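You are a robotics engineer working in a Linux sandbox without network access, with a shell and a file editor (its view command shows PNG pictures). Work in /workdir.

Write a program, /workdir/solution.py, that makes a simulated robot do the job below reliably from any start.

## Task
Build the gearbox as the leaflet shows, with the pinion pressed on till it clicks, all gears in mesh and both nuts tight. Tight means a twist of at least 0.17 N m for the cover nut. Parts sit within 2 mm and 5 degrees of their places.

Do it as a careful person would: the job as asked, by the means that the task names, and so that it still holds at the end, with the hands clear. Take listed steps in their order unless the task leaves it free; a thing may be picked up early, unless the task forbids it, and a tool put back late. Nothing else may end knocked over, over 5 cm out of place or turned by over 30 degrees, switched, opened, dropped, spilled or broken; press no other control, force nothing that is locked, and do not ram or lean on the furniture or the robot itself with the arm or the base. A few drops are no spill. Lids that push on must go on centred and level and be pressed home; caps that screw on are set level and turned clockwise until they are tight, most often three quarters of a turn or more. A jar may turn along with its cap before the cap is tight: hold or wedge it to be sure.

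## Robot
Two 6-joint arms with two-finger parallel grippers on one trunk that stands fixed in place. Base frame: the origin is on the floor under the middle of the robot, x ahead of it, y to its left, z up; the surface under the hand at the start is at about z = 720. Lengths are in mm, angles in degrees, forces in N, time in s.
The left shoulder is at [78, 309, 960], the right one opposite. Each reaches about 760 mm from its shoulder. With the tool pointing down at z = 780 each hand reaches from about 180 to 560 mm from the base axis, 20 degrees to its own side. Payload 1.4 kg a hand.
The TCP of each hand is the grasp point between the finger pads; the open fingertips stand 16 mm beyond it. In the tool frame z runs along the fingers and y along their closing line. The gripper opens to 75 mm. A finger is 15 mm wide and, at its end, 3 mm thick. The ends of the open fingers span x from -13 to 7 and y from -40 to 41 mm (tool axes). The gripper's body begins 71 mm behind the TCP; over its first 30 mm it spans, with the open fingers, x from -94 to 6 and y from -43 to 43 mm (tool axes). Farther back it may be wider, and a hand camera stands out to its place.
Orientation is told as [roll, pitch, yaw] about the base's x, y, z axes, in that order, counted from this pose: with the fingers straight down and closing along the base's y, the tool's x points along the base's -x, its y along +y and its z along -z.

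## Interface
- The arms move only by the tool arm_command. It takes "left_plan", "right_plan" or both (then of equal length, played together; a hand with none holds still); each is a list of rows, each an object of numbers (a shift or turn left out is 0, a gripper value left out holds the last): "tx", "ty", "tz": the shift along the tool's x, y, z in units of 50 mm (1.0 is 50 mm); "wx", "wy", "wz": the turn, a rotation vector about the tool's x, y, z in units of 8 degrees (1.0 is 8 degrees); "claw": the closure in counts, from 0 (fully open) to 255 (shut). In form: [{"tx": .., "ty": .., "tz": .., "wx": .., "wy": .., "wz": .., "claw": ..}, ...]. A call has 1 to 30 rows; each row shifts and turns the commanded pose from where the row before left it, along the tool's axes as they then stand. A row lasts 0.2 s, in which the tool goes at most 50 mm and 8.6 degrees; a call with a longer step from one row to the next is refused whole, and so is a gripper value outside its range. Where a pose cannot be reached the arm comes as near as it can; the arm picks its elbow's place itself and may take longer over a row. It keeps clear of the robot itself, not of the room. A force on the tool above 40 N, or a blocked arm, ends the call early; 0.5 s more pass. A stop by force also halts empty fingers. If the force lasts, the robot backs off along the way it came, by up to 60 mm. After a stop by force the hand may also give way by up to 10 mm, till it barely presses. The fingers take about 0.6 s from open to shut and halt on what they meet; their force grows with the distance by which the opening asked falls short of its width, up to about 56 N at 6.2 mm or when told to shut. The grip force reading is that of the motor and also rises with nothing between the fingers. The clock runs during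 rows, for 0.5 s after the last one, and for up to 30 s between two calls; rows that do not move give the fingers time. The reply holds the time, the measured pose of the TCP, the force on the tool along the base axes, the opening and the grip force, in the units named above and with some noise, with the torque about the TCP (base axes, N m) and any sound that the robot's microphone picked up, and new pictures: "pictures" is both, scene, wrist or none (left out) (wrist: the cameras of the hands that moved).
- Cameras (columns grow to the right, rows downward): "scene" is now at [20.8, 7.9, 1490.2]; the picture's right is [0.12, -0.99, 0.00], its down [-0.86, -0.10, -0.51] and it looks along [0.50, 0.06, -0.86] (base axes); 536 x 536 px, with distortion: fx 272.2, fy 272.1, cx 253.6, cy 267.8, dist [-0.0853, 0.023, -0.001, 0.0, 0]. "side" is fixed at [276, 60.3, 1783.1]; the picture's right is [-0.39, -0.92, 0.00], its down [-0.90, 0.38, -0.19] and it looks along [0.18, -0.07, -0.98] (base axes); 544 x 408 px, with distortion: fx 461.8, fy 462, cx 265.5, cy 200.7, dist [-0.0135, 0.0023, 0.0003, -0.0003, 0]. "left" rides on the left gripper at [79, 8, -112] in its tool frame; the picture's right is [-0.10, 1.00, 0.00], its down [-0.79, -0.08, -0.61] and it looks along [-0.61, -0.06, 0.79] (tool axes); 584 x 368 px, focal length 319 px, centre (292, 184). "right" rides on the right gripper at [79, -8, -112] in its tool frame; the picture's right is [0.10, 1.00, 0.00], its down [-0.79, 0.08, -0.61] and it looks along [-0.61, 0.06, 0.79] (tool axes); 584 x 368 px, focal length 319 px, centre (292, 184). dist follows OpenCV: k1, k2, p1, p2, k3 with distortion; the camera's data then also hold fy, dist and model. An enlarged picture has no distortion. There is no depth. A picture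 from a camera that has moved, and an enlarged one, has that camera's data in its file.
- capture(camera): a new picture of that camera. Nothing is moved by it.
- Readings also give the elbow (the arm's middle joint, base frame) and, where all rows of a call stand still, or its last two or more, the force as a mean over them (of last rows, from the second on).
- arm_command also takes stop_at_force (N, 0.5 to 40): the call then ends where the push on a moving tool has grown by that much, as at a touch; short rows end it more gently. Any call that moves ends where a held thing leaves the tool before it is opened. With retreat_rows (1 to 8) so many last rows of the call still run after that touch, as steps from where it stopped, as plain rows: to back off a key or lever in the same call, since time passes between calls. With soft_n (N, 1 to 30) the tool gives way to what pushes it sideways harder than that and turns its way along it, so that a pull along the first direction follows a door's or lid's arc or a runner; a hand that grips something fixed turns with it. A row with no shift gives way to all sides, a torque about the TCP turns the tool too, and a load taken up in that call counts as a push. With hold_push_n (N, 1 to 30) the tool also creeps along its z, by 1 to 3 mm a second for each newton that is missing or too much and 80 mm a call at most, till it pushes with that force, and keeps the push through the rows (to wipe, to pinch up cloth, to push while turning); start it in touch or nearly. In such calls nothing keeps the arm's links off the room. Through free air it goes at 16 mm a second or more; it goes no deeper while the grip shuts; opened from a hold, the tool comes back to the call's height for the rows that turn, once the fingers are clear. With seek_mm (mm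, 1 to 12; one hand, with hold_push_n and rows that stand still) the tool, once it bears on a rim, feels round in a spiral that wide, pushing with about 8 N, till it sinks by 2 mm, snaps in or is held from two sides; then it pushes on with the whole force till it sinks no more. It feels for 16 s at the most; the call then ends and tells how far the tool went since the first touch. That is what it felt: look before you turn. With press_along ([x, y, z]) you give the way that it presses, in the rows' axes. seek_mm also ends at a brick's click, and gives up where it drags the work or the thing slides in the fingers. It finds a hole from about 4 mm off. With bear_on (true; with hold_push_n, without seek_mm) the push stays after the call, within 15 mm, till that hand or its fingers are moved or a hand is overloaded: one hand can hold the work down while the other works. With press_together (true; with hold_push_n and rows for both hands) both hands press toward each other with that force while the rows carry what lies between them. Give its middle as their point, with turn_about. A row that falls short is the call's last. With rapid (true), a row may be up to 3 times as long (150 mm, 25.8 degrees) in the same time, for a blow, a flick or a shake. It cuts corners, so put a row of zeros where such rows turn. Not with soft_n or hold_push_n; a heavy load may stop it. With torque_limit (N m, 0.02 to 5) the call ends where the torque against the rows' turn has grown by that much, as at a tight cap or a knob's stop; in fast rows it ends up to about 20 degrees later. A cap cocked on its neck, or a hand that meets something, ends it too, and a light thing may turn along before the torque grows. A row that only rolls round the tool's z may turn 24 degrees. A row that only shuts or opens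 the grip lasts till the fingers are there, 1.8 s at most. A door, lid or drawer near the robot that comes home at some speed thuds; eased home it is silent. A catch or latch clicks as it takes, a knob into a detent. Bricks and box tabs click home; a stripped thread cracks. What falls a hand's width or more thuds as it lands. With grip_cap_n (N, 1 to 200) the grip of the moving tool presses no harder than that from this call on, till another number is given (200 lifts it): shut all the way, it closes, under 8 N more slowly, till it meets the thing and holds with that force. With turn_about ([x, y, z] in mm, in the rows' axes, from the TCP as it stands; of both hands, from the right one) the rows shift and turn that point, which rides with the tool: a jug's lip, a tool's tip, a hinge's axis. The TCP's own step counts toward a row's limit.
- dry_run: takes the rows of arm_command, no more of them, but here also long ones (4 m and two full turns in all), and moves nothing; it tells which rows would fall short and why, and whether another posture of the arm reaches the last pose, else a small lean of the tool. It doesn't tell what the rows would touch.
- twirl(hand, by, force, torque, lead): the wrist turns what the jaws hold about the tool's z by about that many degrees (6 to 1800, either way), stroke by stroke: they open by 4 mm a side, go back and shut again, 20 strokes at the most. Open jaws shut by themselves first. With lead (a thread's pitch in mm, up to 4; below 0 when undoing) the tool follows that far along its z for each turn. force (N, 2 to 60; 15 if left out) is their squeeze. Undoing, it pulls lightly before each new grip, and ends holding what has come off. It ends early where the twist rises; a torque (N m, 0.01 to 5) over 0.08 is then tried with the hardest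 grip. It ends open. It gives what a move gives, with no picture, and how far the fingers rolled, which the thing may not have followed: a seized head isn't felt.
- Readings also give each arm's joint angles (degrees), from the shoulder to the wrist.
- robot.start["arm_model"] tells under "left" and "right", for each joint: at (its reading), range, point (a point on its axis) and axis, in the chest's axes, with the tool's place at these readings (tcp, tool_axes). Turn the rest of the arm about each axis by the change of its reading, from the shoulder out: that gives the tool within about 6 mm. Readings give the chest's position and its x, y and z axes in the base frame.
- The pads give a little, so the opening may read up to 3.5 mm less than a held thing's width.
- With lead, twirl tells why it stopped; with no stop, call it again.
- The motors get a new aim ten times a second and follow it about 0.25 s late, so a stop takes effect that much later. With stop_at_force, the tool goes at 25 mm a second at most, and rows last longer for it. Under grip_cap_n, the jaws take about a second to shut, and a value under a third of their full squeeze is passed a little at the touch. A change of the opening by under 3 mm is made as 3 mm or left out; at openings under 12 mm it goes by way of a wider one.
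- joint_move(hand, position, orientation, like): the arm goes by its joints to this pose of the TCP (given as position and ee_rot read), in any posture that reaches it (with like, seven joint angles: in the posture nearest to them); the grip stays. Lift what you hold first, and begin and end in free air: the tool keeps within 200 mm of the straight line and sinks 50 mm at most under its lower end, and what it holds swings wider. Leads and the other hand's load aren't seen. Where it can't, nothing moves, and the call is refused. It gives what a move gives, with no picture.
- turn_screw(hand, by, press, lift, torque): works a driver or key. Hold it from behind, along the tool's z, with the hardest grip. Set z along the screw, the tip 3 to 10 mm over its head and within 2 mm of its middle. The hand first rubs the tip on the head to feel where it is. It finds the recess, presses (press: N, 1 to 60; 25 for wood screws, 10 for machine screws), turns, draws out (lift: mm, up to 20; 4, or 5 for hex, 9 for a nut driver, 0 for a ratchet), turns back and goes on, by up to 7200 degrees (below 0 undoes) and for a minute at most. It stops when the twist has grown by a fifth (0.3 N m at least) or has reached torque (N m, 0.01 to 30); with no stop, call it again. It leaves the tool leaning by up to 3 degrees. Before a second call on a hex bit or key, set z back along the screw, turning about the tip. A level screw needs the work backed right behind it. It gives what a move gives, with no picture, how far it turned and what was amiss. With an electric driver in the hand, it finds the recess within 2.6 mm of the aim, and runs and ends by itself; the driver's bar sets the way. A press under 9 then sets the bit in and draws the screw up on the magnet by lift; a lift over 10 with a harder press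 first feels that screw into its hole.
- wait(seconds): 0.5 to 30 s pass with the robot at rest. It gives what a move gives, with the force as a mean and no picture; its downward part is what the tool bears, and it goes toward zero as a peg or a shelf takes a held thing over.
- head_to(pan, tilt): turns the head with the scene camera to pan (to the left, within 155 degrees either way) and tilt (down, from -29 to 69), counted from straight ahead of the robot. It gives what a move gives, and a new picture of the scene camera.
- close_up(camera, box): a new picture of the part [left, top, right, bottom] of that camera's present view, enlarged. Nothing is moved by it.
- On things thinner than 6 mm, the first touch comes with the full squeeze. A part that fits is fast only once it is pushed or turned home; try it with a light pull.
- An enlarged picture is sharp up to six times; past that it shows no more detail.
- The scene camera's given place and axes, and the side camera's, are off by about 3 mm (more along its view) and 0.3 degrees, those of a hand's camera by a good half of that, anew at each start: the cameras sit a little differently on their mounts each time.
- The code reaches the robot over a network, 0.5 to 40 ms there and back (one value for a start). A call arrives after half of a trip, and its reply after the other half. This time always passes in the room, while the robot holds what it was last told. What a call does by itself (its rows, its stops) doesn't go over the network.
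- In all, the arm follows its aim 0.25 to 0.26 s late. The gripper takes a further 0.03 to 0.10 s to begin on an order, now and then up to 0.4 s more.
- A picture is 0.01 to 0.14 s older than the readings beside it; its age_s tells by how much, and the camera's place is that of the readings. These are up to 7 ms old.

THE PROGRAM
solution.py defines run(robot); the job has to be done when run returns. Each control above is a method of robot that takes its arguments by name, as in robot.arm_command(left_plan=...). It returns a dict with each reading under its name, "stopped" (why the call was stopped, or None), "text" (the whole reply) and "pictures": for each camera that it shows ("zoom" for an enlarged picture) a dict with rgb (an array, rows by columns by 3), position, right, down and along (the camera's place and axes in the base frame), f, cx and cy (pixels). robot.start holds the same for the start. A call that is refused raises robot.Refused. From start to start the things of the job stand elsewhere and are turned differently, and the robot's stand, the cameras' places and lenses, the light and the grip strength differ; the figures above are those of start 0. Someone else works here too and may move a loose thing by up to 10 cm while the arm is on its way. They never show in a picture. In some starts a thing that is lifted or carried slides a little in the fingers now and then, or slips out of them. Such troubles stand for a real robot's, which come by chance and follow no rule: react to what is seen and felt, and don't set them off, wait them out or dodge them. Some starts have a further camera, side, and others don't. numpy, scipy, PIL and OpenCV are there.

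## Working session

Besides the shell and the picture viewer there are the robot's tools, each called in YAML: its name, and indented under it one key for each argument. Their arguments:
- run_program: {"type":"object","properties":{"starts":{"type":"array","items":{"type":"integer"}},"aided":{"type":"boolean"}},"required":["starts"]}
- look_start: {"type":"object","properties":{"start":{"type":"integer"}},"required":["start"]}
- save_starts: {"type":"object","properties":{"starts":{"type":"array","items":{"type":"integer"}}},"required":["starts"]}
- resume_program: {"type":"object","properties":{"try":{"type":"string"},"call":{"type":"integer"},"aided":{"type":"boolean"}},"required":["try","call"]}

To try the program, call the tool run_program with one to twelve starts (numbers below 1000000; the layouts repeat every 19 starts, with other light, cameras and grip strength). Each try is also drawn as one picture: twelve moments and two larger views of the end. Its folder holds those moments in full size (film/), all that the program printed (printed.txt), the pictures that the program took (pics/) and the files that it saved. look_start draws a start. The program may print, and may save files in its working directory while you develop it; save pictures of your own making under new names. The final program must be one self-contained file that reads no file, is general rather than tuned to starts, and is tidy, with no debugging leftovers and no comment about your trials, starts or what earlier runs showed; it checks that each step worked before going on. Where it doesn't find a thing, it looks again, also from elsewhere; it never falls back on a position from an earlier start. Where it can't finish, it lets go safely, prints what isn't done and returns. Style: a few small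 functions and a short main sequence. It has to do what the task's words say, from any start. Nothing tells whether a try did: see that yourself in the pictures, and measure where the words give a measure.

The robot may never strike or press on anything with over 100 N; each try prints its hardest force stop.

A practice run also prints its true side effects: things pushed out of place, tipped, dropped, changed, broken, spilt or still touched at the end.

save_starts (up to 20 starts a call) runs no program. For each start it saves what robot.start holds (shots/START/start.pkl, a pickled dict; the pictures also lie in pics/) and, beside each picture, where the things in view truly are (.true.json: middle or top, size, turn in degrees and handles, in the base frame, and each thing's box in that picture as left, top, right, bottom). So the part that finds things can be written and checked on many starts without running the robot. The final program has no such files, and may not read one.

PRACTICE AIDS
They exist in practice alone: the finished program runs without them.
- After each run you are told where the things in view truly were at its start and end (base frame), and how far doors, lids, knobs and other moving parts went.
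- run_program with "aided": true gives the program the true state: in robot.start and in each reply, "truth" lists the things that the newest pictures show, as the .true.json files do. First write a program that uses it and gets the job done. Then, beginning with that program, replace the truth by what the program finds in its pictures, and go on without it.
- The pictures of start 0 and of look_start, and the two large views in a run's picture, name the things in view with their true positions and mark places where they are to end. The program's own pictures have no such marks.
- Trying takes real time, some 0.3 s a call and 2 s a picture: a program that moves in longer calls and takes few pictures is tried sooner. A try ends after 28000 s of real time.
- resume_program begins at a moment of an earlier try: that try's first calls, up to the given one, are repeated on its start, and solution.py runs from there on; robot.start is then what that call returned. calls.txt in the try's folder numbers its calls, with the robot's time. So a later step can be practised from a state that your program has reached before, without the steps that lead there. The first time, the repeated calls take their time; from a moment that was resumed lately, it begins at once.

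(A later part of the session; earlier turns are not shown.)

```bash
cd /workdir/dev; cat src/a_geometry.py src/b_vision.py
```

```text
"""Builds the leaflet's gearbox with two soft arms that are guided by their hand cameras.

Poses are 4 x 4 matrices (mm, degrees) in the work frame, which lies on the mat under the middle of the housing.
"""
from collections import namedtuple

import cv2
import numpy as np
from numpy.linalg import inv, norm
from scipy.ndimage import gaussian_filter1d
from scipy.spatial.transform import Rotation


class Setback(Exception):
    """A step did not work and may be tried again."""


# ---------------------------------------------------------------- poses

def frame(origin, axes=np.eye(3)):
    pose = np.eye(4)
    pose[:3, :3], pose[:3, 3] = axes, origin
    return pose


def twist(d):
    """Pose from a shift and a rotation vector."""
    return frame(d[:3], Rotation.from_rotvec(d[3:], degrees=True).as_matrix())


def untwist(pose):
    return np.concatenate([pose[..., :3, 3], Rotation.from_matrix(pose[..., :3, :3]).as_rotvec(degrees=True)], -1)


def gap(pose, goal):
    """The shift and the turn that lead from a pose to a goal, along the axes in which both are given."""
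    return np.concatenate([(goal - pose)[..., :3, 3], untwist(goal @ inv(pose))[..., 3:]], -1)


def upright(x=0, y=0, z=0, yaw=0):
    return twist([x, y, z, 0, 0, yaw])


def raised(pose, height):
    return upright(z=height) @ pose


def turned(pose, point, axis):
    """The pose, turned about a point in the shortest way that lays its z along the axis."""
    way = np.cross(pose[:3, 2], axis)
    return twist([*point, *np.degrees(np.arctan2(norm(way), pose[:3, 2] @ axis)) * unit(way)]) @ frame(-point) @ pose


def yaw_of(pose):
    return np.degrees(np.arctan2(pose[1, 0] - pose[0, 1], pose[0, 0] + pose[1, 1]))


def lean_of(pose):
    return np.degrees(np.arccos(np.clip(pose[2, 2], -1, 1)))


def bearing_of(way):
    return np.degrees(np.arctan2(way[..., 1], way[..., 0]))


def wrap(angle, period=360):
    return (angle + period / 2) % period - period / 2


def apply(pose, points):
    return np.asarray(points, float) @ pose[:3, :3].T + pose[:3, 3]


def unit(v):
    return v / np.maximum(norm(v, axis=-1, keepdims=True), 1e-9)


# ---------------------------------------------------------------- models of the things

# A tint is the mix of red, green and blue in which a face is brighter than what lies round it.
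LIGHT, WARM = np.ones(3) / 3, np.array([1, 0, -1.])
RED, YELLOW, BLUE = np.array([1, -.3, -.2]), np.array([.6, .4, -.7]), np.array([-.7, 0, 1])
STEP, EITHER, RIDGE = range(3)      # kinds of edge: brighter inside, brighter on either side, a thin line
SHANK = 3                           # a rod of which only the flanks show

Solid = namedtuple('Solid', 'x y half_x half_y corner bottom top tint kind teeth', defaults=[STEP, 0])


def rod(radius, bottom, top, tint, x=0, y=0, kind=STEP):
    return Solid(x, y, radius, radius, radius, bottom, top, tint, kind)


def cog(teeth, bottom, top, tint):
    return rod(.75 * teeth + 1.5, bottom, top, tint)._replace(teeth=teeth)


def toothless(solid):
    return rod(solid.corner - 1.5, solid.bottom, solid.top, solid.tint) if solid.teeth else solid


def hole(radius, level, tint, y=0):
    return rod(radius, level, level, -tint, y=y)


def compound(teeth, tint):
    return [cog(teeth, 0, 6, tint), cog(12, 6, 17, tint), hole(3.1, 17, tint)]


class Body:
    """A rigid thing made of upright solids; its pose is None till it has been seen."""

    def __init__(self, name, solids, pose=None, lines=np.zeros((0, 10))):
        self.name, self.solids, self.pose, self.lines = name, solids, pose, lines
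        self.sizes = np.array([s[:7] for s in solids], float)
        self.height = self.sizes[:, 6].max()
        self.radius = self.sizes[:, 2:4].max()
        self.round = self.sizes[0, 2] == self.sizes[0, 3]
        self.centre = np.array([0, 0, self.sizes[0, 5:].mean()])

    @property
    def middle(self):
        return apply(self.pose, self.centre)

    def outside(self, flat):
        """Distance of points (..., solid, 2) from the footprint of each solid."""
        q = np.abs(flat - self.sizes[:, :2]) - self.sizes[:, 2:4] + self.sizes[:, 4:5]
        return norm(np.maximum(q, 0), axis=-1) + np.minimum(q.max(-1), 0) - self.sizes[:, 4]

    def distance(self, points):
        """Distance of work-frame points from each solid and the space under it (..., solid)."""
        local = apply(inv(self.pose), points)[..., None, :]
        aside, above = self.outside(local[..., :2]), local[..., 2] - self.sizes[:, 6]
        return np.where(above > 0, np.hypot(np.maximum(aside, 0), above), np.maximum(aside, above))

    def covers(self, points, eye):
        """Which solid hides which point from the eye (point, solid); all in the body's own frame."""
        start, ray = points[:, None], (eye - points)[:, None]
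        rise = np.where(np.abs(ray[..., 2]) < 1e-6, 1e-6, ray[..., 2])
        ends = (self.sizes[:, 5] + .2 - start[..., 2]) / rise, (self.sizes[:, 6] - .2 - start[..., 2]) / rise
        near, far = np.clip(np.minimum(*ends), 0, 1), np.clip(np.maximum(*ends), 0, 1)
        closest = ((self.sizes[:, :2] - start[..., :2]) * ray[..., :2]).sum(-1) / ((ray[..., :2] ** 2).sum(-1) + 1e-9)
        along = np.stack([near, (near + far) / 2, far, np.clip(closest, near, far)])
        inside = self.outside(start[..., :2] + along[..., None] * ray[..., :2]).min(0) < .4
        return inside & (far > near) & (self.sizes[:, 6] > self.sizes[:, 5])


def strokes(a, b, tint, kind, step):
    """Cuts the segments a-b into marks: rows of point, half length, tint and kind, with the inside on the left."""
    count = np.maximum(1, np.round(norm(b - a, axis=1) / step)).astype(int)
    i = np.repeat(np.arange(len(count)), count)
    share = (np.arange(len(i)) - np.repeat(np.cumsum(count) - count, count) + .5) / count[i]
    span = (b - a)[i]
    return np.c_[a[i] + share[:, None] * span, .4 * span / count[i, None],
                 np.broadcast_to(tint, a.shape)[i], np.broadcast_to(kind, count.shape)[i]]


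def outline(solid):
    """Corners of a solid's footprint, anticlockwise."""
    if solid.teeth:
        radius = np.tile(solid.corner - np.array([3.3, 1.6, .2, .2, 1.6, 3.3]), solid.teeth)
        first = 0 if solid.teeth == 12 else .5          # unturned, a small gear has a tooth on +y and a wheel a gap
        angle = np.repeat((np.arange(solid.teeth) + first) * 2 * np.pi / solid.teeth + np.pi / 2, 6)
        angle += np.tile([-.95, -.9, -.3, .3, .9, .95], solid.teeth) / radius
        return np.c_[radius * np.cos(angle), radius * np.sin(angle)]
    count = 24 if solid.corner > 4 else 16 if solid.corner else 4
    angle = (np.arange(count) + .5) * 2 * np.pi / count
    way = np.c_[np.cos(angle), np.sin(angle)]
    reach = np.array(solid[2:4]) - solid.corner
    return solid[:2] + np.sign(way) * reach + way * solid.corner / np.cos(np.pi / count)


def skin(solid):
    """Points all over a solid."""
    flat = outline(toothless(solid))
    rings = [np.c_[flat * share, np.full(len(flat), z)] for share in np.arange(1, 0, -5 / solid.half_x)
             for z in np.linspace(solid.bottom, solid.top, 2 + int((solid.top - solid.bottom) / 8))]
    return np.vstack([strokes(ring, np.roll(ring, -1, 0), solid.tint, STEP, 6)[:, :3] for ring in rings])


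def moved(pose, marks):
    return np.c_[apply(pose, marks[:, :3]), marks[:, 3:6] @ pose[:3, :3].T, marks[:, 6:]]


def edges(solid, eye, step):
    """Marks along the rims of a solid and down its two flanks, as the eye sees them."""
    if eye[2] < solid.bottom < solid.top:
        flip = twist([2 * solid.x, 0, solid.bottom + solid.top, 0, 180, 0])
        return moved(flip, edges(solid, apply(flip, eye), step))
    flat = outline(solid)
    a, low = (np.c_[flat, np.full(len(flat), z)] for z in (solid.top, solid.bottom))
    b = np.roll(a, -1, 0)
    front = np.cross(eye - a, b - a)[:, 2] > 0
    down, up = front & ~np.roll(front, 1), ~front & np.roll(front, 1)
    flanks = np.r_[a[down], low[up]], np.r_[low[down], a[up]]
    if solid.kind == SHANK:
        return strokes(*flanks, solid.tint, EITHER, step / 3)
    shown = front | (eye[2] > solid.top) | (solid.top == solid.bottom)
    marks = [strokes(a[shown], b[shown], solid.tint, np.where(front[shown] & (solid.top > solid.bottom), EITHER, solid.kind), step)]
    if solid.top - solid.bottom > 3 and not solid.teeth:
        marks.append(strokes(*flanks, solid.tint, solid.kind, step / 2))
        if solid.half_x == solid.half_y == solid.corner and solid.bottom < 2:
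            marks.append(strokes(low[front], np.roll(low, -1, 0)[front], solid.tint, EITHER, step))
    return np.vstack(marks)


def pin(radius, bottom, top, y=0):
    """A steel pin with tapered ends."""
    return [rod(radius * .63, bottom, top, LIGHT, y=y, kind=EITHER), rod(radius, bottom + 3, top - 3, LIGHT, y=y, kind=SHANK)]


SPINDLE, BUSHES, STUDS = 72, (41.6, 9.7, -23.7, -58.6), (97, -99)       # y on the housing
TABLE, DECK, STUD_TOP = -20, 33.8, 88                                   # heights over the mat
BUSH_TOPS = 35.6, 42.6, 49.6, 56.6
RACK_HOLES = [(-125, y, 3) for y in (100, 55, 10)]

MAT = Solid(-40, 0, 161, 306, 8, -.3, -.3, -WARM)
HOUSING = [Solid(0, 0, 31, 112, 6, 0, DECK, -LIGHT), rod(13, DECK, 34.3, LIGHT, y=SPINDLE),
           rod(2, 36, 44.5, LIGHT, y=SPINDLE, kind=SHANK),
           *[rod(6.3, DECK, top, WARM, y=y) for y, top in zip(BUSHES, BUSH_TOPS)],
           *[solid for y in STUDS for solid in pin(2.8, DECK - 3, STUD_TOP, y)]]
FIXTURES = [*[Solid(x, 0, 4.8, 80.7, 0, 0, 9.7, WARM) for x in (-36.8, 36.8)],
            *[Solid(0, y, 22.4, 5, 0, 0, 9.7, WARM) for y in (-117.7, 117.7)],
            *[Solid(-135, y, 24, 5, 0, 0, 7, WARM) for y in (-246, -104)],
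            *[rod(2.5, 0, 12, WARM, -45, y) for y in (-262, 262)],
            Solid(-125, 54.8, 13.2, 64.7, 0, 0, 17.5, WARM), Solid(60, -255, 14.7, 14.7, 0, 0, 17.5, WARM)]
GRID = strokes(np.array([[x, -300, .15] for x in np.arange(-190.3, 111, 50)] + [[-190, y, .15] for y in range(-300, 301, 50)]),
               np.array([[x, 300, .15] for x in np.arange(-190.3, 111, 50)] + [[110, y, .15] for y in range(-300, 301, 50)]),
               LIGHT, RIDGE, 10)

PINION = [cog(12, 0, 12, YELLOW), hole(2, 12, YELLOW)]
AXLE = pin(3, 0, 58)
OUTPUT = [cog(34, 16, 22, BLUE), rod(9, 22, 31.3, BLUE), *pin(3, 0, 54)]
PILLAR = [rod(7, 0, 41, LIGHT, kind=EITHER), hole(3.3, 40.2, LIGHT)]
COVER = [Solid(0, 0, 17, 112, 6, 0, 5, LIGHT), *[Solid(x, 0, 1, 75, 0, 5, 10, LIGHT) for x in (-16, 16)],
         rod(8.8, 5, 5, -WARM, y=BUSHES[3]), *[hole(3.4, 5, LIGHT, y) for y in STUDS + BUSHES]]
NUT = [rod(11.7, 1.5, 12, 1.4 * RED), hole(3, 12, LIGHT)]


# ---------------------------------------------------------------- fitting models to pictures

Fit = namedtuple('Fit', 'pose quality spread')


def camera_pose(picture):
    axes = np.array([picture['right'], picture['down'], picture['along']]).T
    return frame(picture['position'], Rotation.from_matrix(axes).as_matrix())


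class Sight:
    """A picture with the pose of its camera and a mask of what the robot's own hand hides."""

    def __init__(self, picture, camera, hand=()):
        self.image, self.camera = picture['rgb'].astype(np.float32), camera
        self.focal, self.centre = picture['f'], np.array([picture['cx'], picture['cy']]) - .5
        self.free = np.zeros(self.image.shape[:2], np.uint8)
        self.free[3:-3, 3:-3] = 1
        for corners in hand:
            hull = cv2.convexHull(np.int32(self.pixels(corners)))
            cv2.fillConvexPoly(self.free, hull, 0)
            cv2.polylines(self.free, [hull], True, 0, 3)

    def pixels(self, points):
        seen = apply(inv(self.camera), points)
        return seen[..., :2] / np.maximum(seen[..., 2:], 1) * self.focal + self.centre

    def sample(self, layer, points):
        column, row = np.moveaxis(np.clip(np.rint(self.pixels(points)), 0, np.array(self.free.shape[::-1]) - 1), -1, 0)
        return layer[row.astype(int), column.astype(int)]

    def marks(self, body, others, step=8):
        """The body's marks that can be seen from here, in the work frame."""
        eye = self.camera[:3, 3]
        own_eye = apply(inv(body.pose), eye)
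        groups = [edges(solid, own_eye, step) for solid in body.solids] + [body.lines]
        owner = np.repeat(np.arange(len(groups)), [len(g) for g in groups])
        marks = np.vstack(groups)
        hidden = (body.covers(marks[:, :3], own_eye) & (owner[:, None] != np.arange(len(body.solids)))).any(1)
        marks = moved(body.pose, marks[~hidden])
        marks = marks[self.sample(self.free, marks[:, :3]) > 0]
        for other in others:
            if other is not body:
                back = inv(other.pose)
                marks = marks[~other.covers(apply(back, marks[:, :3]), apply(back, eye)).any(1)]
        return marks

    def profiles(self, marks, pivot, reach):
        """Edge strength across each mark within reach pixels, and how a twist at the pivot shifts the mark."""
        at = self.pixels(marks[:, :3])
        half = self.pixels(marks[:, :3] + marks[:, 3:6]) - at
        normal = unit(half)[:, ::-1] * [-1, 1]
        across = at[:, None] + np.arange(-reach - 2, reach + 3)[:, None] * normal[:, None]
        colour = np.mean([cv2.remap(self.image, np.float32(across + w * half[:, None]), None, cv2.INTER_LINEAR,
                                    borderMode=cv2.BORDER_REPLICATE) for w in np.linspace(-1, 1, 5)], 0)
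        v = gaussian_filter1d(np.einsum('nkc,nc->nk', colour, marks[:, 6:9]), .6, axis=1)
        light = gaussian_filter1d(colour.mean(2), 2, axis=1)[:, 2:-2] + 15
        step = (v[:, 1:-3] - v[:, 3:-1]) / light / .12
        ridge = (2 * v[:, 2:-2] - v[:, :-4] - v[:, 4:] - .5 * np.abs(v[:, :-4] - v[:, 4:])) / light / .04
        strength = np.choose(marks[:, 9:].astype(int), [step, 1.5 * np.abs(step), ridge])
        seen = apply(inv(self.camera), marks[:, :3])
        slope = np.c_[normal, -(normal * seen[:, :2]).sum(1) / seen[:, 2]] * self.focal / seen[:, 2:]
        slope = slope @ (inv(self.camera) @ pivot)[:3, :3]
        return strength, np.c_[slope, np.radians(np.cross(apply(inv(pivot), marks[:, :3]), slope))]

    def fit(self, marks, pivot, doubt, rough=False):
        return fit_views([(self, marks)], pivot, doubt, rough)

    def changes(self, before):
        """Area and line of sight of each patch that looks otherwise than in an earlier picture of the same view."""
        now, then = (np.log(cv2.GaussianBlur(sight.image, (0, 0), 1) + 15) for sight in (self, before))
        changed = np.uint8(norm(now - then - np.median(now - then, (0, 1)), axis=2) > .25)
        stats, middles = cv2.connectedComponentsWithStats(cv2.morphologyEx(changed, cv2.MORPH_CLOSE, np.ones((5, 5))))[2:]
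        rays = unit(np.c_[middles - self.centre, np.full(len(middles), self.focal)]) @ self.camera[:3, :3].T
        return [(area, ray) for area, ray in zip(stats[1:, cv2.CC_STAT_AREA], rays[1:]) if area > 80]

    def contrast(self, solids, spots, reach, count):
        """How well the top rims of the solids stand out when they are put at each spot (x, y, z, yaw)."""
        marks = np.vstack([edges(s._replace(bottom=s.top), np.zeros(3), 4 * reach) for s in solids])
        marks = marks[np.random.default_rng(0).permutation(len(marks))[:count]]
        outward = reach * unit(marks[:, [4, 3, 5]] * [1, -1, 0])
        pairs = np.stack([marks[:, :3] - outward, marks[:, :3] + outward])
        scale = self.focal / norm(spots[:, :3].mean(0) - self.camera[:3, 3])
        soft = cv2.GaussianBlur(self.image, (0, 0), max(.5, reach * scale / 2))
        scores = []
        for some in np.array_split(spots, len(spots) // 5000 + 1):
            flat = (pairs[..., 0] + 1j * pairs[..., 1]) * np.exp(1j * np.radians(some[:, 3]))[:, None, None]
            points = np.stack(np.broadcast_arrays(flat.real, flat.imag, pairs[..., 2]), -1) + some[:, None, None, :3]
            colour = self.sample(soft, points)
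            step = ((colour[:, 0] - colour[:, 1]) * marks[:, 6:9]).sum(2) / (colour.mean((1, 3)) + 15)
            scores.append((np.tanh(step / .25) * self.sample(self.free, points[:, 0])).mean(1))
        return np.concatenate(scores)

    def find(self, body, spots, pitch, others, doubt, tries):
        """The best fit of the body near the most promising spots, which lie pitch apart, or near its last pose."""
        flats, toothed = [s for s in body.solids if s.top == s.bottom], [s for s in body.solids if s.teeth]
        score = self.contrast([toothless(body.solids[0])] + flats, spots, max(pitch, 2), 40)
        chosen = [] if body.pose is None else [np.r_[body.pose[:3, 3], yaw_of(body.pose)]]
        for _ in range(tries):
            chosen.append(spots[np.argmax(score)])
            score[(norm(spots[:, :3] - chosen[-1][:3], axis=1) < 3 * pitch) & (np.abs(wrap(spots[:, 3] - chosen[-1][3])) < 20)] = -1
        best, model = Fit(None, 0, None), Body(body.name, body.solids, lines=body.lines)
        for spot in chosen:
            if toothed:
                near = lattice(spot[:3], 1.5, .75, np.arange(0, 180, 1.5))
                spot = near[np.argmax(self.contrast(toothed, near, .7, 100))]
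            model.pose = upright(*spot)
            for rough in (not toothed, False):
                fit = self.fit(self.marks(model, others), model.pose, doubt, rough)
                model.pose = fit.pose @ model.pose
            if fit.quality > best.quality:
                best = fit._replace(pose=model.pose)
        return best


def joint_profiles(views, pivot, reach, motion=np.eye(4)):
    return [np.vstack(all_views) for all_views in zip(*(sight.profiles(moved(motion, marks), pivot, reach) for sight, marks in views))]


def rough_twist(views, pivot, doubt):
    """Evolves a population of twists toward the one that lays most marks on edges."""
    spread = np.median(norm(joint_profiles(views, pivot, 1)[1] * doubt, axis=1))
    reach = int(np.clip(3.5 * spread, 6, 90))
    strength, slope = joint_profiles(views, pivot, reach)
    rng = np.random.default_rng(len(slope))
    crowd = rng.normal(size=(1500, 6)) * doubt
    for generation in range(10):
        soft = gaussian_filter1d(np.clip(strength - .3, 0, 1), max(.8, spread / 4 * .7 ** generation), axis=1)
        soft = np.sqrt(soft + .02 * soft.max())
        soft[:, [0, -1]] = soft.mean(1, keepdims=True)
        score = soft[np.arange(len(slope)), np.clip(np.rint(crowd @ slope.T).astype(int) + reach, 0, 2 * reach)].sum(1)
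        best = crowd[np.argsort(.02 * ((crowd / doubt) ** 2).sum(1) - score / (score.std() + 1e-9))[:40]]
        a, b, c = best[rng.integers(40, size=(3, 500))]
        crowd = np.vstack([best, a + .5 * (b - c)])
    return best[0]


def fit_views(views, pivot, doubt, rough):
    """The motion that lays the marks of each view (sight, marks) on its edges; doubt is its expected size in the pivot's axes."""
    doubt = np.maximum(doubt, 1e-3)
    if min(len(marks) for _, marks in views) < 8:
        return Fit(np.eye(4), 0, doubt)
    total = rough_twist(views, pivot, doubt) if rough else np.zeros(6)
    for reach in (4, 3, 2, 2):
        strength, slope = joint_profiles(views, pivot, reach + 1, pivot @ twist(total) @ inv(pivot))
        rows, steps, inner = np.arange(len(slope)), np.arange(-reach, reach + 1), strength[:, 1:-1]
        peaks = np.clip(inner, 0, 4) * (inner >= strength[:, :-2]) * (inner >= strength[:, 2:])
        i = np.argmax(peaks * np.exp(-.5 * (steps / reach) ** 2), 1)
        before, peak, after = (strength[rows, i + k] for k in range(3))
        offset = steps[i] + np.clip(.5 * (after - before) / np.maximum(2 * peak - before - after, 1e-6), -.5, .5)
        trust, change = np.clip(peaks[rows, i] - .25, 0, 1), np.zeros(6)
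        for scale in (reach / 2, reach / 3, max(reach / 5, .5)):
            weighted = slope.T * 2 * trust / (1 + ((offset - slope @ change) / scale) ** 2) ** 2
            information = weighted @ slope + np.diag(doubt ** -2)
            change = np.linalg.solve(information, weighted @ offset - total / doubt ** 2)
        total = total + change
    quality = np.mean(np.minimum(3 * trust, 1) * np.exp(-(offset - slope @ change) ** 2))
    return Fit(pivot @ twist(total) @ inv(pivot), quality, np.sqrt(np.diag(inv(information))))


def lattice(centre, reach, pitch, yaws=(0,)):
    """Spots (x, y, z, yaw) round a centre."""
    x, y = (c + np.arange(-r, r + 1e-6, pitch) for c, r in zip(centre, np.broadcast_to(reach, 2)))
    return np.stack(np.meshgrid(x, y, centre[2], yaws), -1).reshape(-1, 4)
```

```bash
cd /workdir/dev; cat src/c_arm.py
```

```text
# ---------------------------------------------------------------- the arms

JOINTS = [0, 1, 3, 4, 5, 6]
FRICTION = np.array([.28, .55, .42, .38, .48, .36])     # how far a sliding joint trails its command
BACKLASH = np.array([.13, 0, 0, 0, .07, 0])             # how far a link trails its motor
STIFFNESS = np.array([80, 80, 80, 10, 10, 10.])         # N m per radian
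JERK = .08                                              # how far off a small step of a joint ends
CARRY = 112                                             # nothing crosses the bench lower than this
FINGERS_DOWN = frame([0, 0, 0], np.diag([-1., 1, -1]))
TIP = np.array([2, 0, 15.])                             # between the fingertips, in the tool frame

# A finger in the tool frame with y counted from its pad: the outline that the hand camera sees, and its bulk.
FINGER_RIM = np.array([[7, 15.9, -35], [7, 6.9, -13.5], [7, 2.26, 12.5], [7, 0, 13.15], [-4, 0, 14.7], [-16.9, 0, .2], [-35, 1.35, -19]])
FINGER = np.array([[x, y, z] for z in np.arange(-58, 16, 4.6)
                   for y in (0, np.interp(z, [-58, -35, -13.5, 16], [27, 16, 7.5, 3]))
                   for x in np.arange(7, np.interp(z, [-58, -50, -36, 0, 16], [-96, -75, -52, -19, -6]), -4)])
PALM = np.array([[x, y, z] for x in np.linspace(-94, 10, 9) for y in np.linspace(-50, 50, 11) for z in (-56, -75)])
CAMERA = np.array([[x, y, z] for x in (30, 50, 70, 100) for y in (-22, -8, 8, 22) for z in (-103, -120, -135)])


def both_fingers(points, opening):
    return [(points + [0, opening / 2, 0]) * [1, side, 1] for side in (1, -1)]


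def claw_for(opening):
    return int(np.clip(round(255 * (1 - opening / 75)), 0, 255))


def ramp(rows):
    """The share of a move that is done after each row, gentle at both ends; at full pace it would take so many rows."""
    count = np.arange(int(rows + 3) if rows > 1.5 else int(rows + 1))
    pace = np.minimum(np.minimum(count, count[::-1]) + 1, 3)
    return np.cumsum(pace) / pace.sum()


def hand_at(point, heading, tilt):
    """Tool pose with the fingertips just over the point, closing level and leaning forward along the heading."""
    corner = 5 * np.sin(np.radians(tilt)) + 1
    return upright(*point, heading) @ twist([0, 0, corner, 0, -tilt, 0]) @ FINGERS_DOWN @ frame(-TIP)


class Arm:
    """One arm: its kinematics, what is known of its errors, and motion that allows for its friction."""

    def __init__(self, robot, side):
        self.robot, self.side = robot, side
        model = robot.start['arm_model'][side]
        chest = frame(robot.start['chest position'], np.transpose(robot.start['chest axes']))
        self.home, self.limits = np.array(model['at'])[JOINTS], np.array(model['range'])[JOINTS]
        self.axes = unit(np.array(model['axis'])[JOINTS] @ chest[:3, :3].T)
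        self.points = apply(chest, np.array(model['point'])[JOINTS])
        self.tool = chest @ frame(model['tcp'], Rotation.from_matrix(np.transpose(model['tool_axes'])).as_matrix())
        self.screws = np.zeros((6, 4, 4))
        self.screws[:, :3, :3] = np.cross(np.eye(3), self.axes[:, None])
        self.screws[:, :3, 3] = np.cross(self.points, self.axes)
        self.work = np.eye(4)               # the work frame in the base frame
        self.motors = self.home
        self.lag = np.zeros(6)              # command minus motor
        self.play = np.zeros(6)             # motor minus link
        self.error = np.zeros(6)            # true joint angle minus link, as far as the camera has shown
        self.doubt = np.diag(np.repeat([2., 5], [6, 3]) ** 2)       # covariance of these errors and of a shift of the arm
        self.free = True                    # whether the last move was through free air
        self.gone = 100                     # how far the joints have turned since the last look
        self.shut = False                   # whether the fingers squeeze
        self.load = None                    # the part in them
        self.taken_at = np.eye(4)           # the tool's pose when it was taken
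        self.grasp = self.hold = None       # its pose in the tool frame, as gripped and as last seen
        self.read(robot.start)
        self.mount = inv(self.forward(self.motors)[0]) @ camera_pose(robot.start['pictures'][side])

    def forward(self, joints):
        """Tool poses in the base frame, and their change per degree of each joint."""
        angle = np.radians(joints - self.home)[..., None, None]
        links = np.eye(4) + np.sin(angle) * self.screws + (1 - np.cos(angle)) * (self.screws @ self.screws)
        for i in range(1, 6):
            links[..., i, :, :] = links[..., i - 1, :, :] @ links[..., i, :, :]
        pose = links[..., 5, :, :] @ self.tool
        axes = (links[..., :3, :3] @ self.axes[..., None])[..., 0]
        points = (links[..., :3, :3] @ self.points[..., None])[..., 0] + links[..., :3, 3]
        return pose, np.concatenate([np.radians(np.cross(axes, pose[..., None, :3, 3] - points)), axes], -1).swapaxes(-1, -2)

    def inverse(self, poses, joints):
        """Joint angles for tool poses in the base frame, sought from the given ones, and how far they miss."""
        low, high = self.limits.T + self.error + [[3, 3, 10, 3, 3, 3], [-3] * 6]
        joints = np.broadcast_to(joints, poses.shape[:-2] + (6,)).astype(float)
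        for _ in range(30):
            now, slope = self.forward(joints)
            miss = gap(now, poses)
            if np.abs(miss).max() < .002:
                break
            pull = (miss[..., None, :] @ slope)[..., 0, :]
            free = ~((joints <= low) & (pull < 0) | (joints >= high) & (pull > 0))
            slope = slope * free[..., None, :]
            step = np.linalg.solve(slope.swapaxes(-1, -2) @ slope + .01 * np.eye(6), (pull * free)[..., None])[..., 0]
            joints = np.clip(joints + step * 20 / np.maximum(np.abs(step).max(-1, keepdims=True), 20), low, high)
        return joints, norm(miss, axis=-1)

    def read(self, reply):
        """Takes the motors' angles from a reply; the tool's position refines their last digit."""
        motors = np.array(reply[self.side + '_joint angles'])[JOINTS]
        pose, slope = self.forward(motors)
        miss = reply[self.side + '_position'] - pose[:3, 3]
        motors = motors + np.linalg.solve(slope[:3].T @ slope[:3] + 4 * np.eye(6), slope[:3].T @ miss)
        self.play = np.clip(self.play + motors - self.motors, -BACKLASH, BACKLASH)
        self.gone += norm(motors - self.motors)
        self.motors, self.opening, self.reply = motors, reply[self.side + '_grip_width'], reply

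    @property
    def joints(self):
        return self.motors - self.play + self.error

    @property
    def pose(self):
        return inv(self.work) @ self.forward(self.joints)[0]

    @property
    def holding(self):
        return self.load is not None and -4.5 < self.opening - self.load.width < 2

    def headroom(self, pose):
        """How much higher than at this pose the hand and its load must be to cross the bench."""
        points = np.vstack([FINGER, self.hold[:3, 3]]) if self.load else FINGER
        return CARRY - apply(pose, points * [1, 0, 1])[:, 2].min()

    @property
    def friction(self):
        """The shoulder rubs the more, the farther the arm is stretched out."""
        return FRICTION + [0, np.interp(self.motors[1], [5, 50], [0, .45]), 0, 0, 0, 0]

    def seen_at(self, pose):
        """Shares what the camera shows between the joints' errors and a shift of the whole arm (a Kalman step)."""
        self.doubt = self.doubt + np.diag(np.repeat([.05, .5], [6, 3]) ** 2) * (1 + self.gone / 10)
        effect = np.c_[self.forward(self.joints)[1], np.eye(6, 3)]
        gain = self.doubt @ effect.T @ inv(effect @ self.doubt @ effect.T + 1e-4 * np.eye(6))
        for _ in range(3):
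            change = gain @ gap(self.forward(self.joints)[0], self.work @ pose)
            self.error, self.work = self.error + change[:6], frame(-change[6:]) @ self.work
        self.doubt, self.gone = self.doubt - gain @ effect @ self.doubt, 0

    def send(self, rows, **options):
        try:
            reply = self.robot.arm_command(**{self.side + '_plan': rows}, **options)
        except self.robot.Refused as refusal:
            raise Setback(str(refusal))
        self.read(reply)
        if reply['stopped'] or 'out of reach' in reply['text']:
            self.lag = np.zeros(6)
            raise Setback(reply['stopped'] or f'the {self.side} hand fell short')
        if self.load and not self.holding:
            raise Setback(f'the {self.load.name} is no longer in the fingers')
        return reply

    def steps(self, path):
        """The tool's steps between joint angles, in the units of a row."""
        poses = self.forward(path)[0]
        return untwist(inv(poses[:-1]) @ poses[1:]) / [50, 50, 50, 8, 8, 8]

    def command(self, targets, claw=None, **options):
        """Plays joint commands as rows of tool steps."""
        path = np.vstack([self.motors + self.lag, targets])
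        longest = 2.9 if options.get('rapid') else .97
        pieces = (norm(self.steps(path).reshape(-1, 2, 3), axis=2).max(1) / longest).astype(int) + 1
        path = np.vstack([path[:1]] + [np.linspace(a, b, n + 1)[1:] for a, b, n in zip(path, path[1:], pieces)])
        rows = [dict(zip(('tx', 'ty', 'tz', 'wx', 'wy', 'wz'), map(float, step))) for step in self.steps(path)] + [{'tx': 0}]
        if claw is not None:
            rows[0]['claw'] = claw
        for first in range(0, len(rows), 30):
            reply = self.send(rows[first:first + 30], **options)
        self.lag = targets[-1] - self.motors
        return reply

    def follow(self, path, free=True, **options):
        """Takes the links along a path of joint angles; each command leads by the friction and backlash."""
        motors, lag, play, at = self.motors, self.lag, self.play, self.joints
        targets, way = [], np.zeros(6)
        for joints in path:
            go = np.abs(joints - at) > .02
            way = np.where(go, np.sign(joints - at), way)
            lead = np.where(go & self.free & (lag * way > self.friction), lag, way * self.friction)
            lag = np.where(go, lead, lag if self.free else np.clip(lag, -self.friction, self.friction))
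            play, at = np.where(go, way * BACKLASH, play), np.where(go, joints, at)
            targets.append(at - self.error + play + lag)
        reply = self.command(targets, **options)
        self.free = free
        if free:
            slid = (way * (self.motors - motors) > .05) | (np.abs(path[-1] - path[0]) > 2)
            self.lag = np.where(slid, way * self.friction, self.lag)
        return reply

    def wind_up(self, wrench):
        """By how much the commands must lead the motors for a force (N) and a torque (N m) on the load."""
        slope = self.slope_at(self.hold[:3, 3] if self.load else TIP)
        return np.degrees(np.degrees(wrench[:3] @ slope[:3]) / 1000 + wrench[3:] @ slope[3:]) / STIFFNESS

    def lean(self, change):
        """Shifts the joint commands while the hand is in touch with something."""
        self.free = False
        return self.command(self.motors + self.lag + np.outer(np.linspace(0, 1, int(np.abs(change).max() / .8) + 2)[1:], change))

    def touch(self, goal):
        """Goes down to the goal and on till the hand or its load rests lightly on what is there."""
        self.move(raised(goal, -3), 4, free=False)
        self.press(2)

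    def press(self, push):
        """Pushes straight down (N) on what the hand touches, or eases off."""
        lag = self.wind_up([0, 0, -push, 0, 0, 0])
        lag[1:3] += np.sign(lag[1:3]) * self.friction[1:3]
        return self.lean(lag - self.lag)

    def slope_at(self, point):
        """How a point that rides on the tool shifts and turns in the work frame per degree of each joint."""
        pose, slope = self.forward(self.joints)
        slope[:3] += np.radians(np.cross(slope[3:].T, pose[:3, :3] @ point)).T
        return np.kron(np.eye(2), self.work[:3, :3].T) @ slope

    def line(self, goal, speed):
        """Joint path for a straight move of the fingertips at speed mm a row."""
        start, end = self.joints, self.inverse(self.work @ goal, self.posture(goal))[0]
        a, b = apply(self.work @ self.pose, TIP), apply(self.work @ goal, TIP)
        turn = norm(untwist(inv(self.pose) @ goal)[3:])
        rows = max(norm(b - a) / speed, turn / 6, np.abs(end - start).max() / 8)
        share = ramp(rows)[:, None]
        guess = start + share * (end - start)
        poses = self.forward(guess)[0]
        poses[:, :3, 3] = a + share * (b - a) - poses[:, :3, :3] @ TIP
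        return self.inverse(poses, guess)[0]

    def posture(self, poses):
        """Rough joint angles for tool poses in the work frame."""
        poses = self.work @ poses
        bearing, heading = bearing_of(poses[..., :3, 3] - self.points[0]), bearing_of(poses[..., :3, 1]) - 90
        way = np.sign(self.axes[0, 2])
        return np.stack(np.broadcast_arrays(way * bearing, 45, 60, 60, 90, way * wrap(bearing - heading)), -1)

    def move(self, goal, speed=35, **options):
        return self.follow(self.line(goal, speed), **options)

    def rise(self):
        """Lifts the fingertips and the load above all that stands on the bench."""
        if self.headroom(self.pose) > 10:
            self.move(raised(self.pose, self.headroom(self.pose)), 20)

    def miss(self, goal, point):
        """What a point that rides on the tool lacks to its place at the goal, and the turn that is lacking."""
        return gap(self.pose @ frame(point), goal @ frame(point))

    def trim(self, goal, point, weight):
        """A small correction by those joints whose jerks harm the least."""
        slope = self.slope_at(point) * weight[:, None]
        miss, options = self.miss(goal, point) * weight, []
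        for used in np.array(list(np.ndindex((2,) * 6))):
            step = np.linalg.lstsq(slope * used, miss, rcond=1e-4)[0]
            options.append((norm(miss - slope @ step) ** 2 + norm(slope * used * JERK) ** 2 + .02 * step @ step, step))
        return self.follow([self.joints + min(options, key=lambda option: option[0])[1]])

    def set_opening(self, width):
        aim, self.shut = self.motors + self.lag, width == 0
        self.send([{'claw': claw_for(width)}])
        self.lag = aim - self.motors
```

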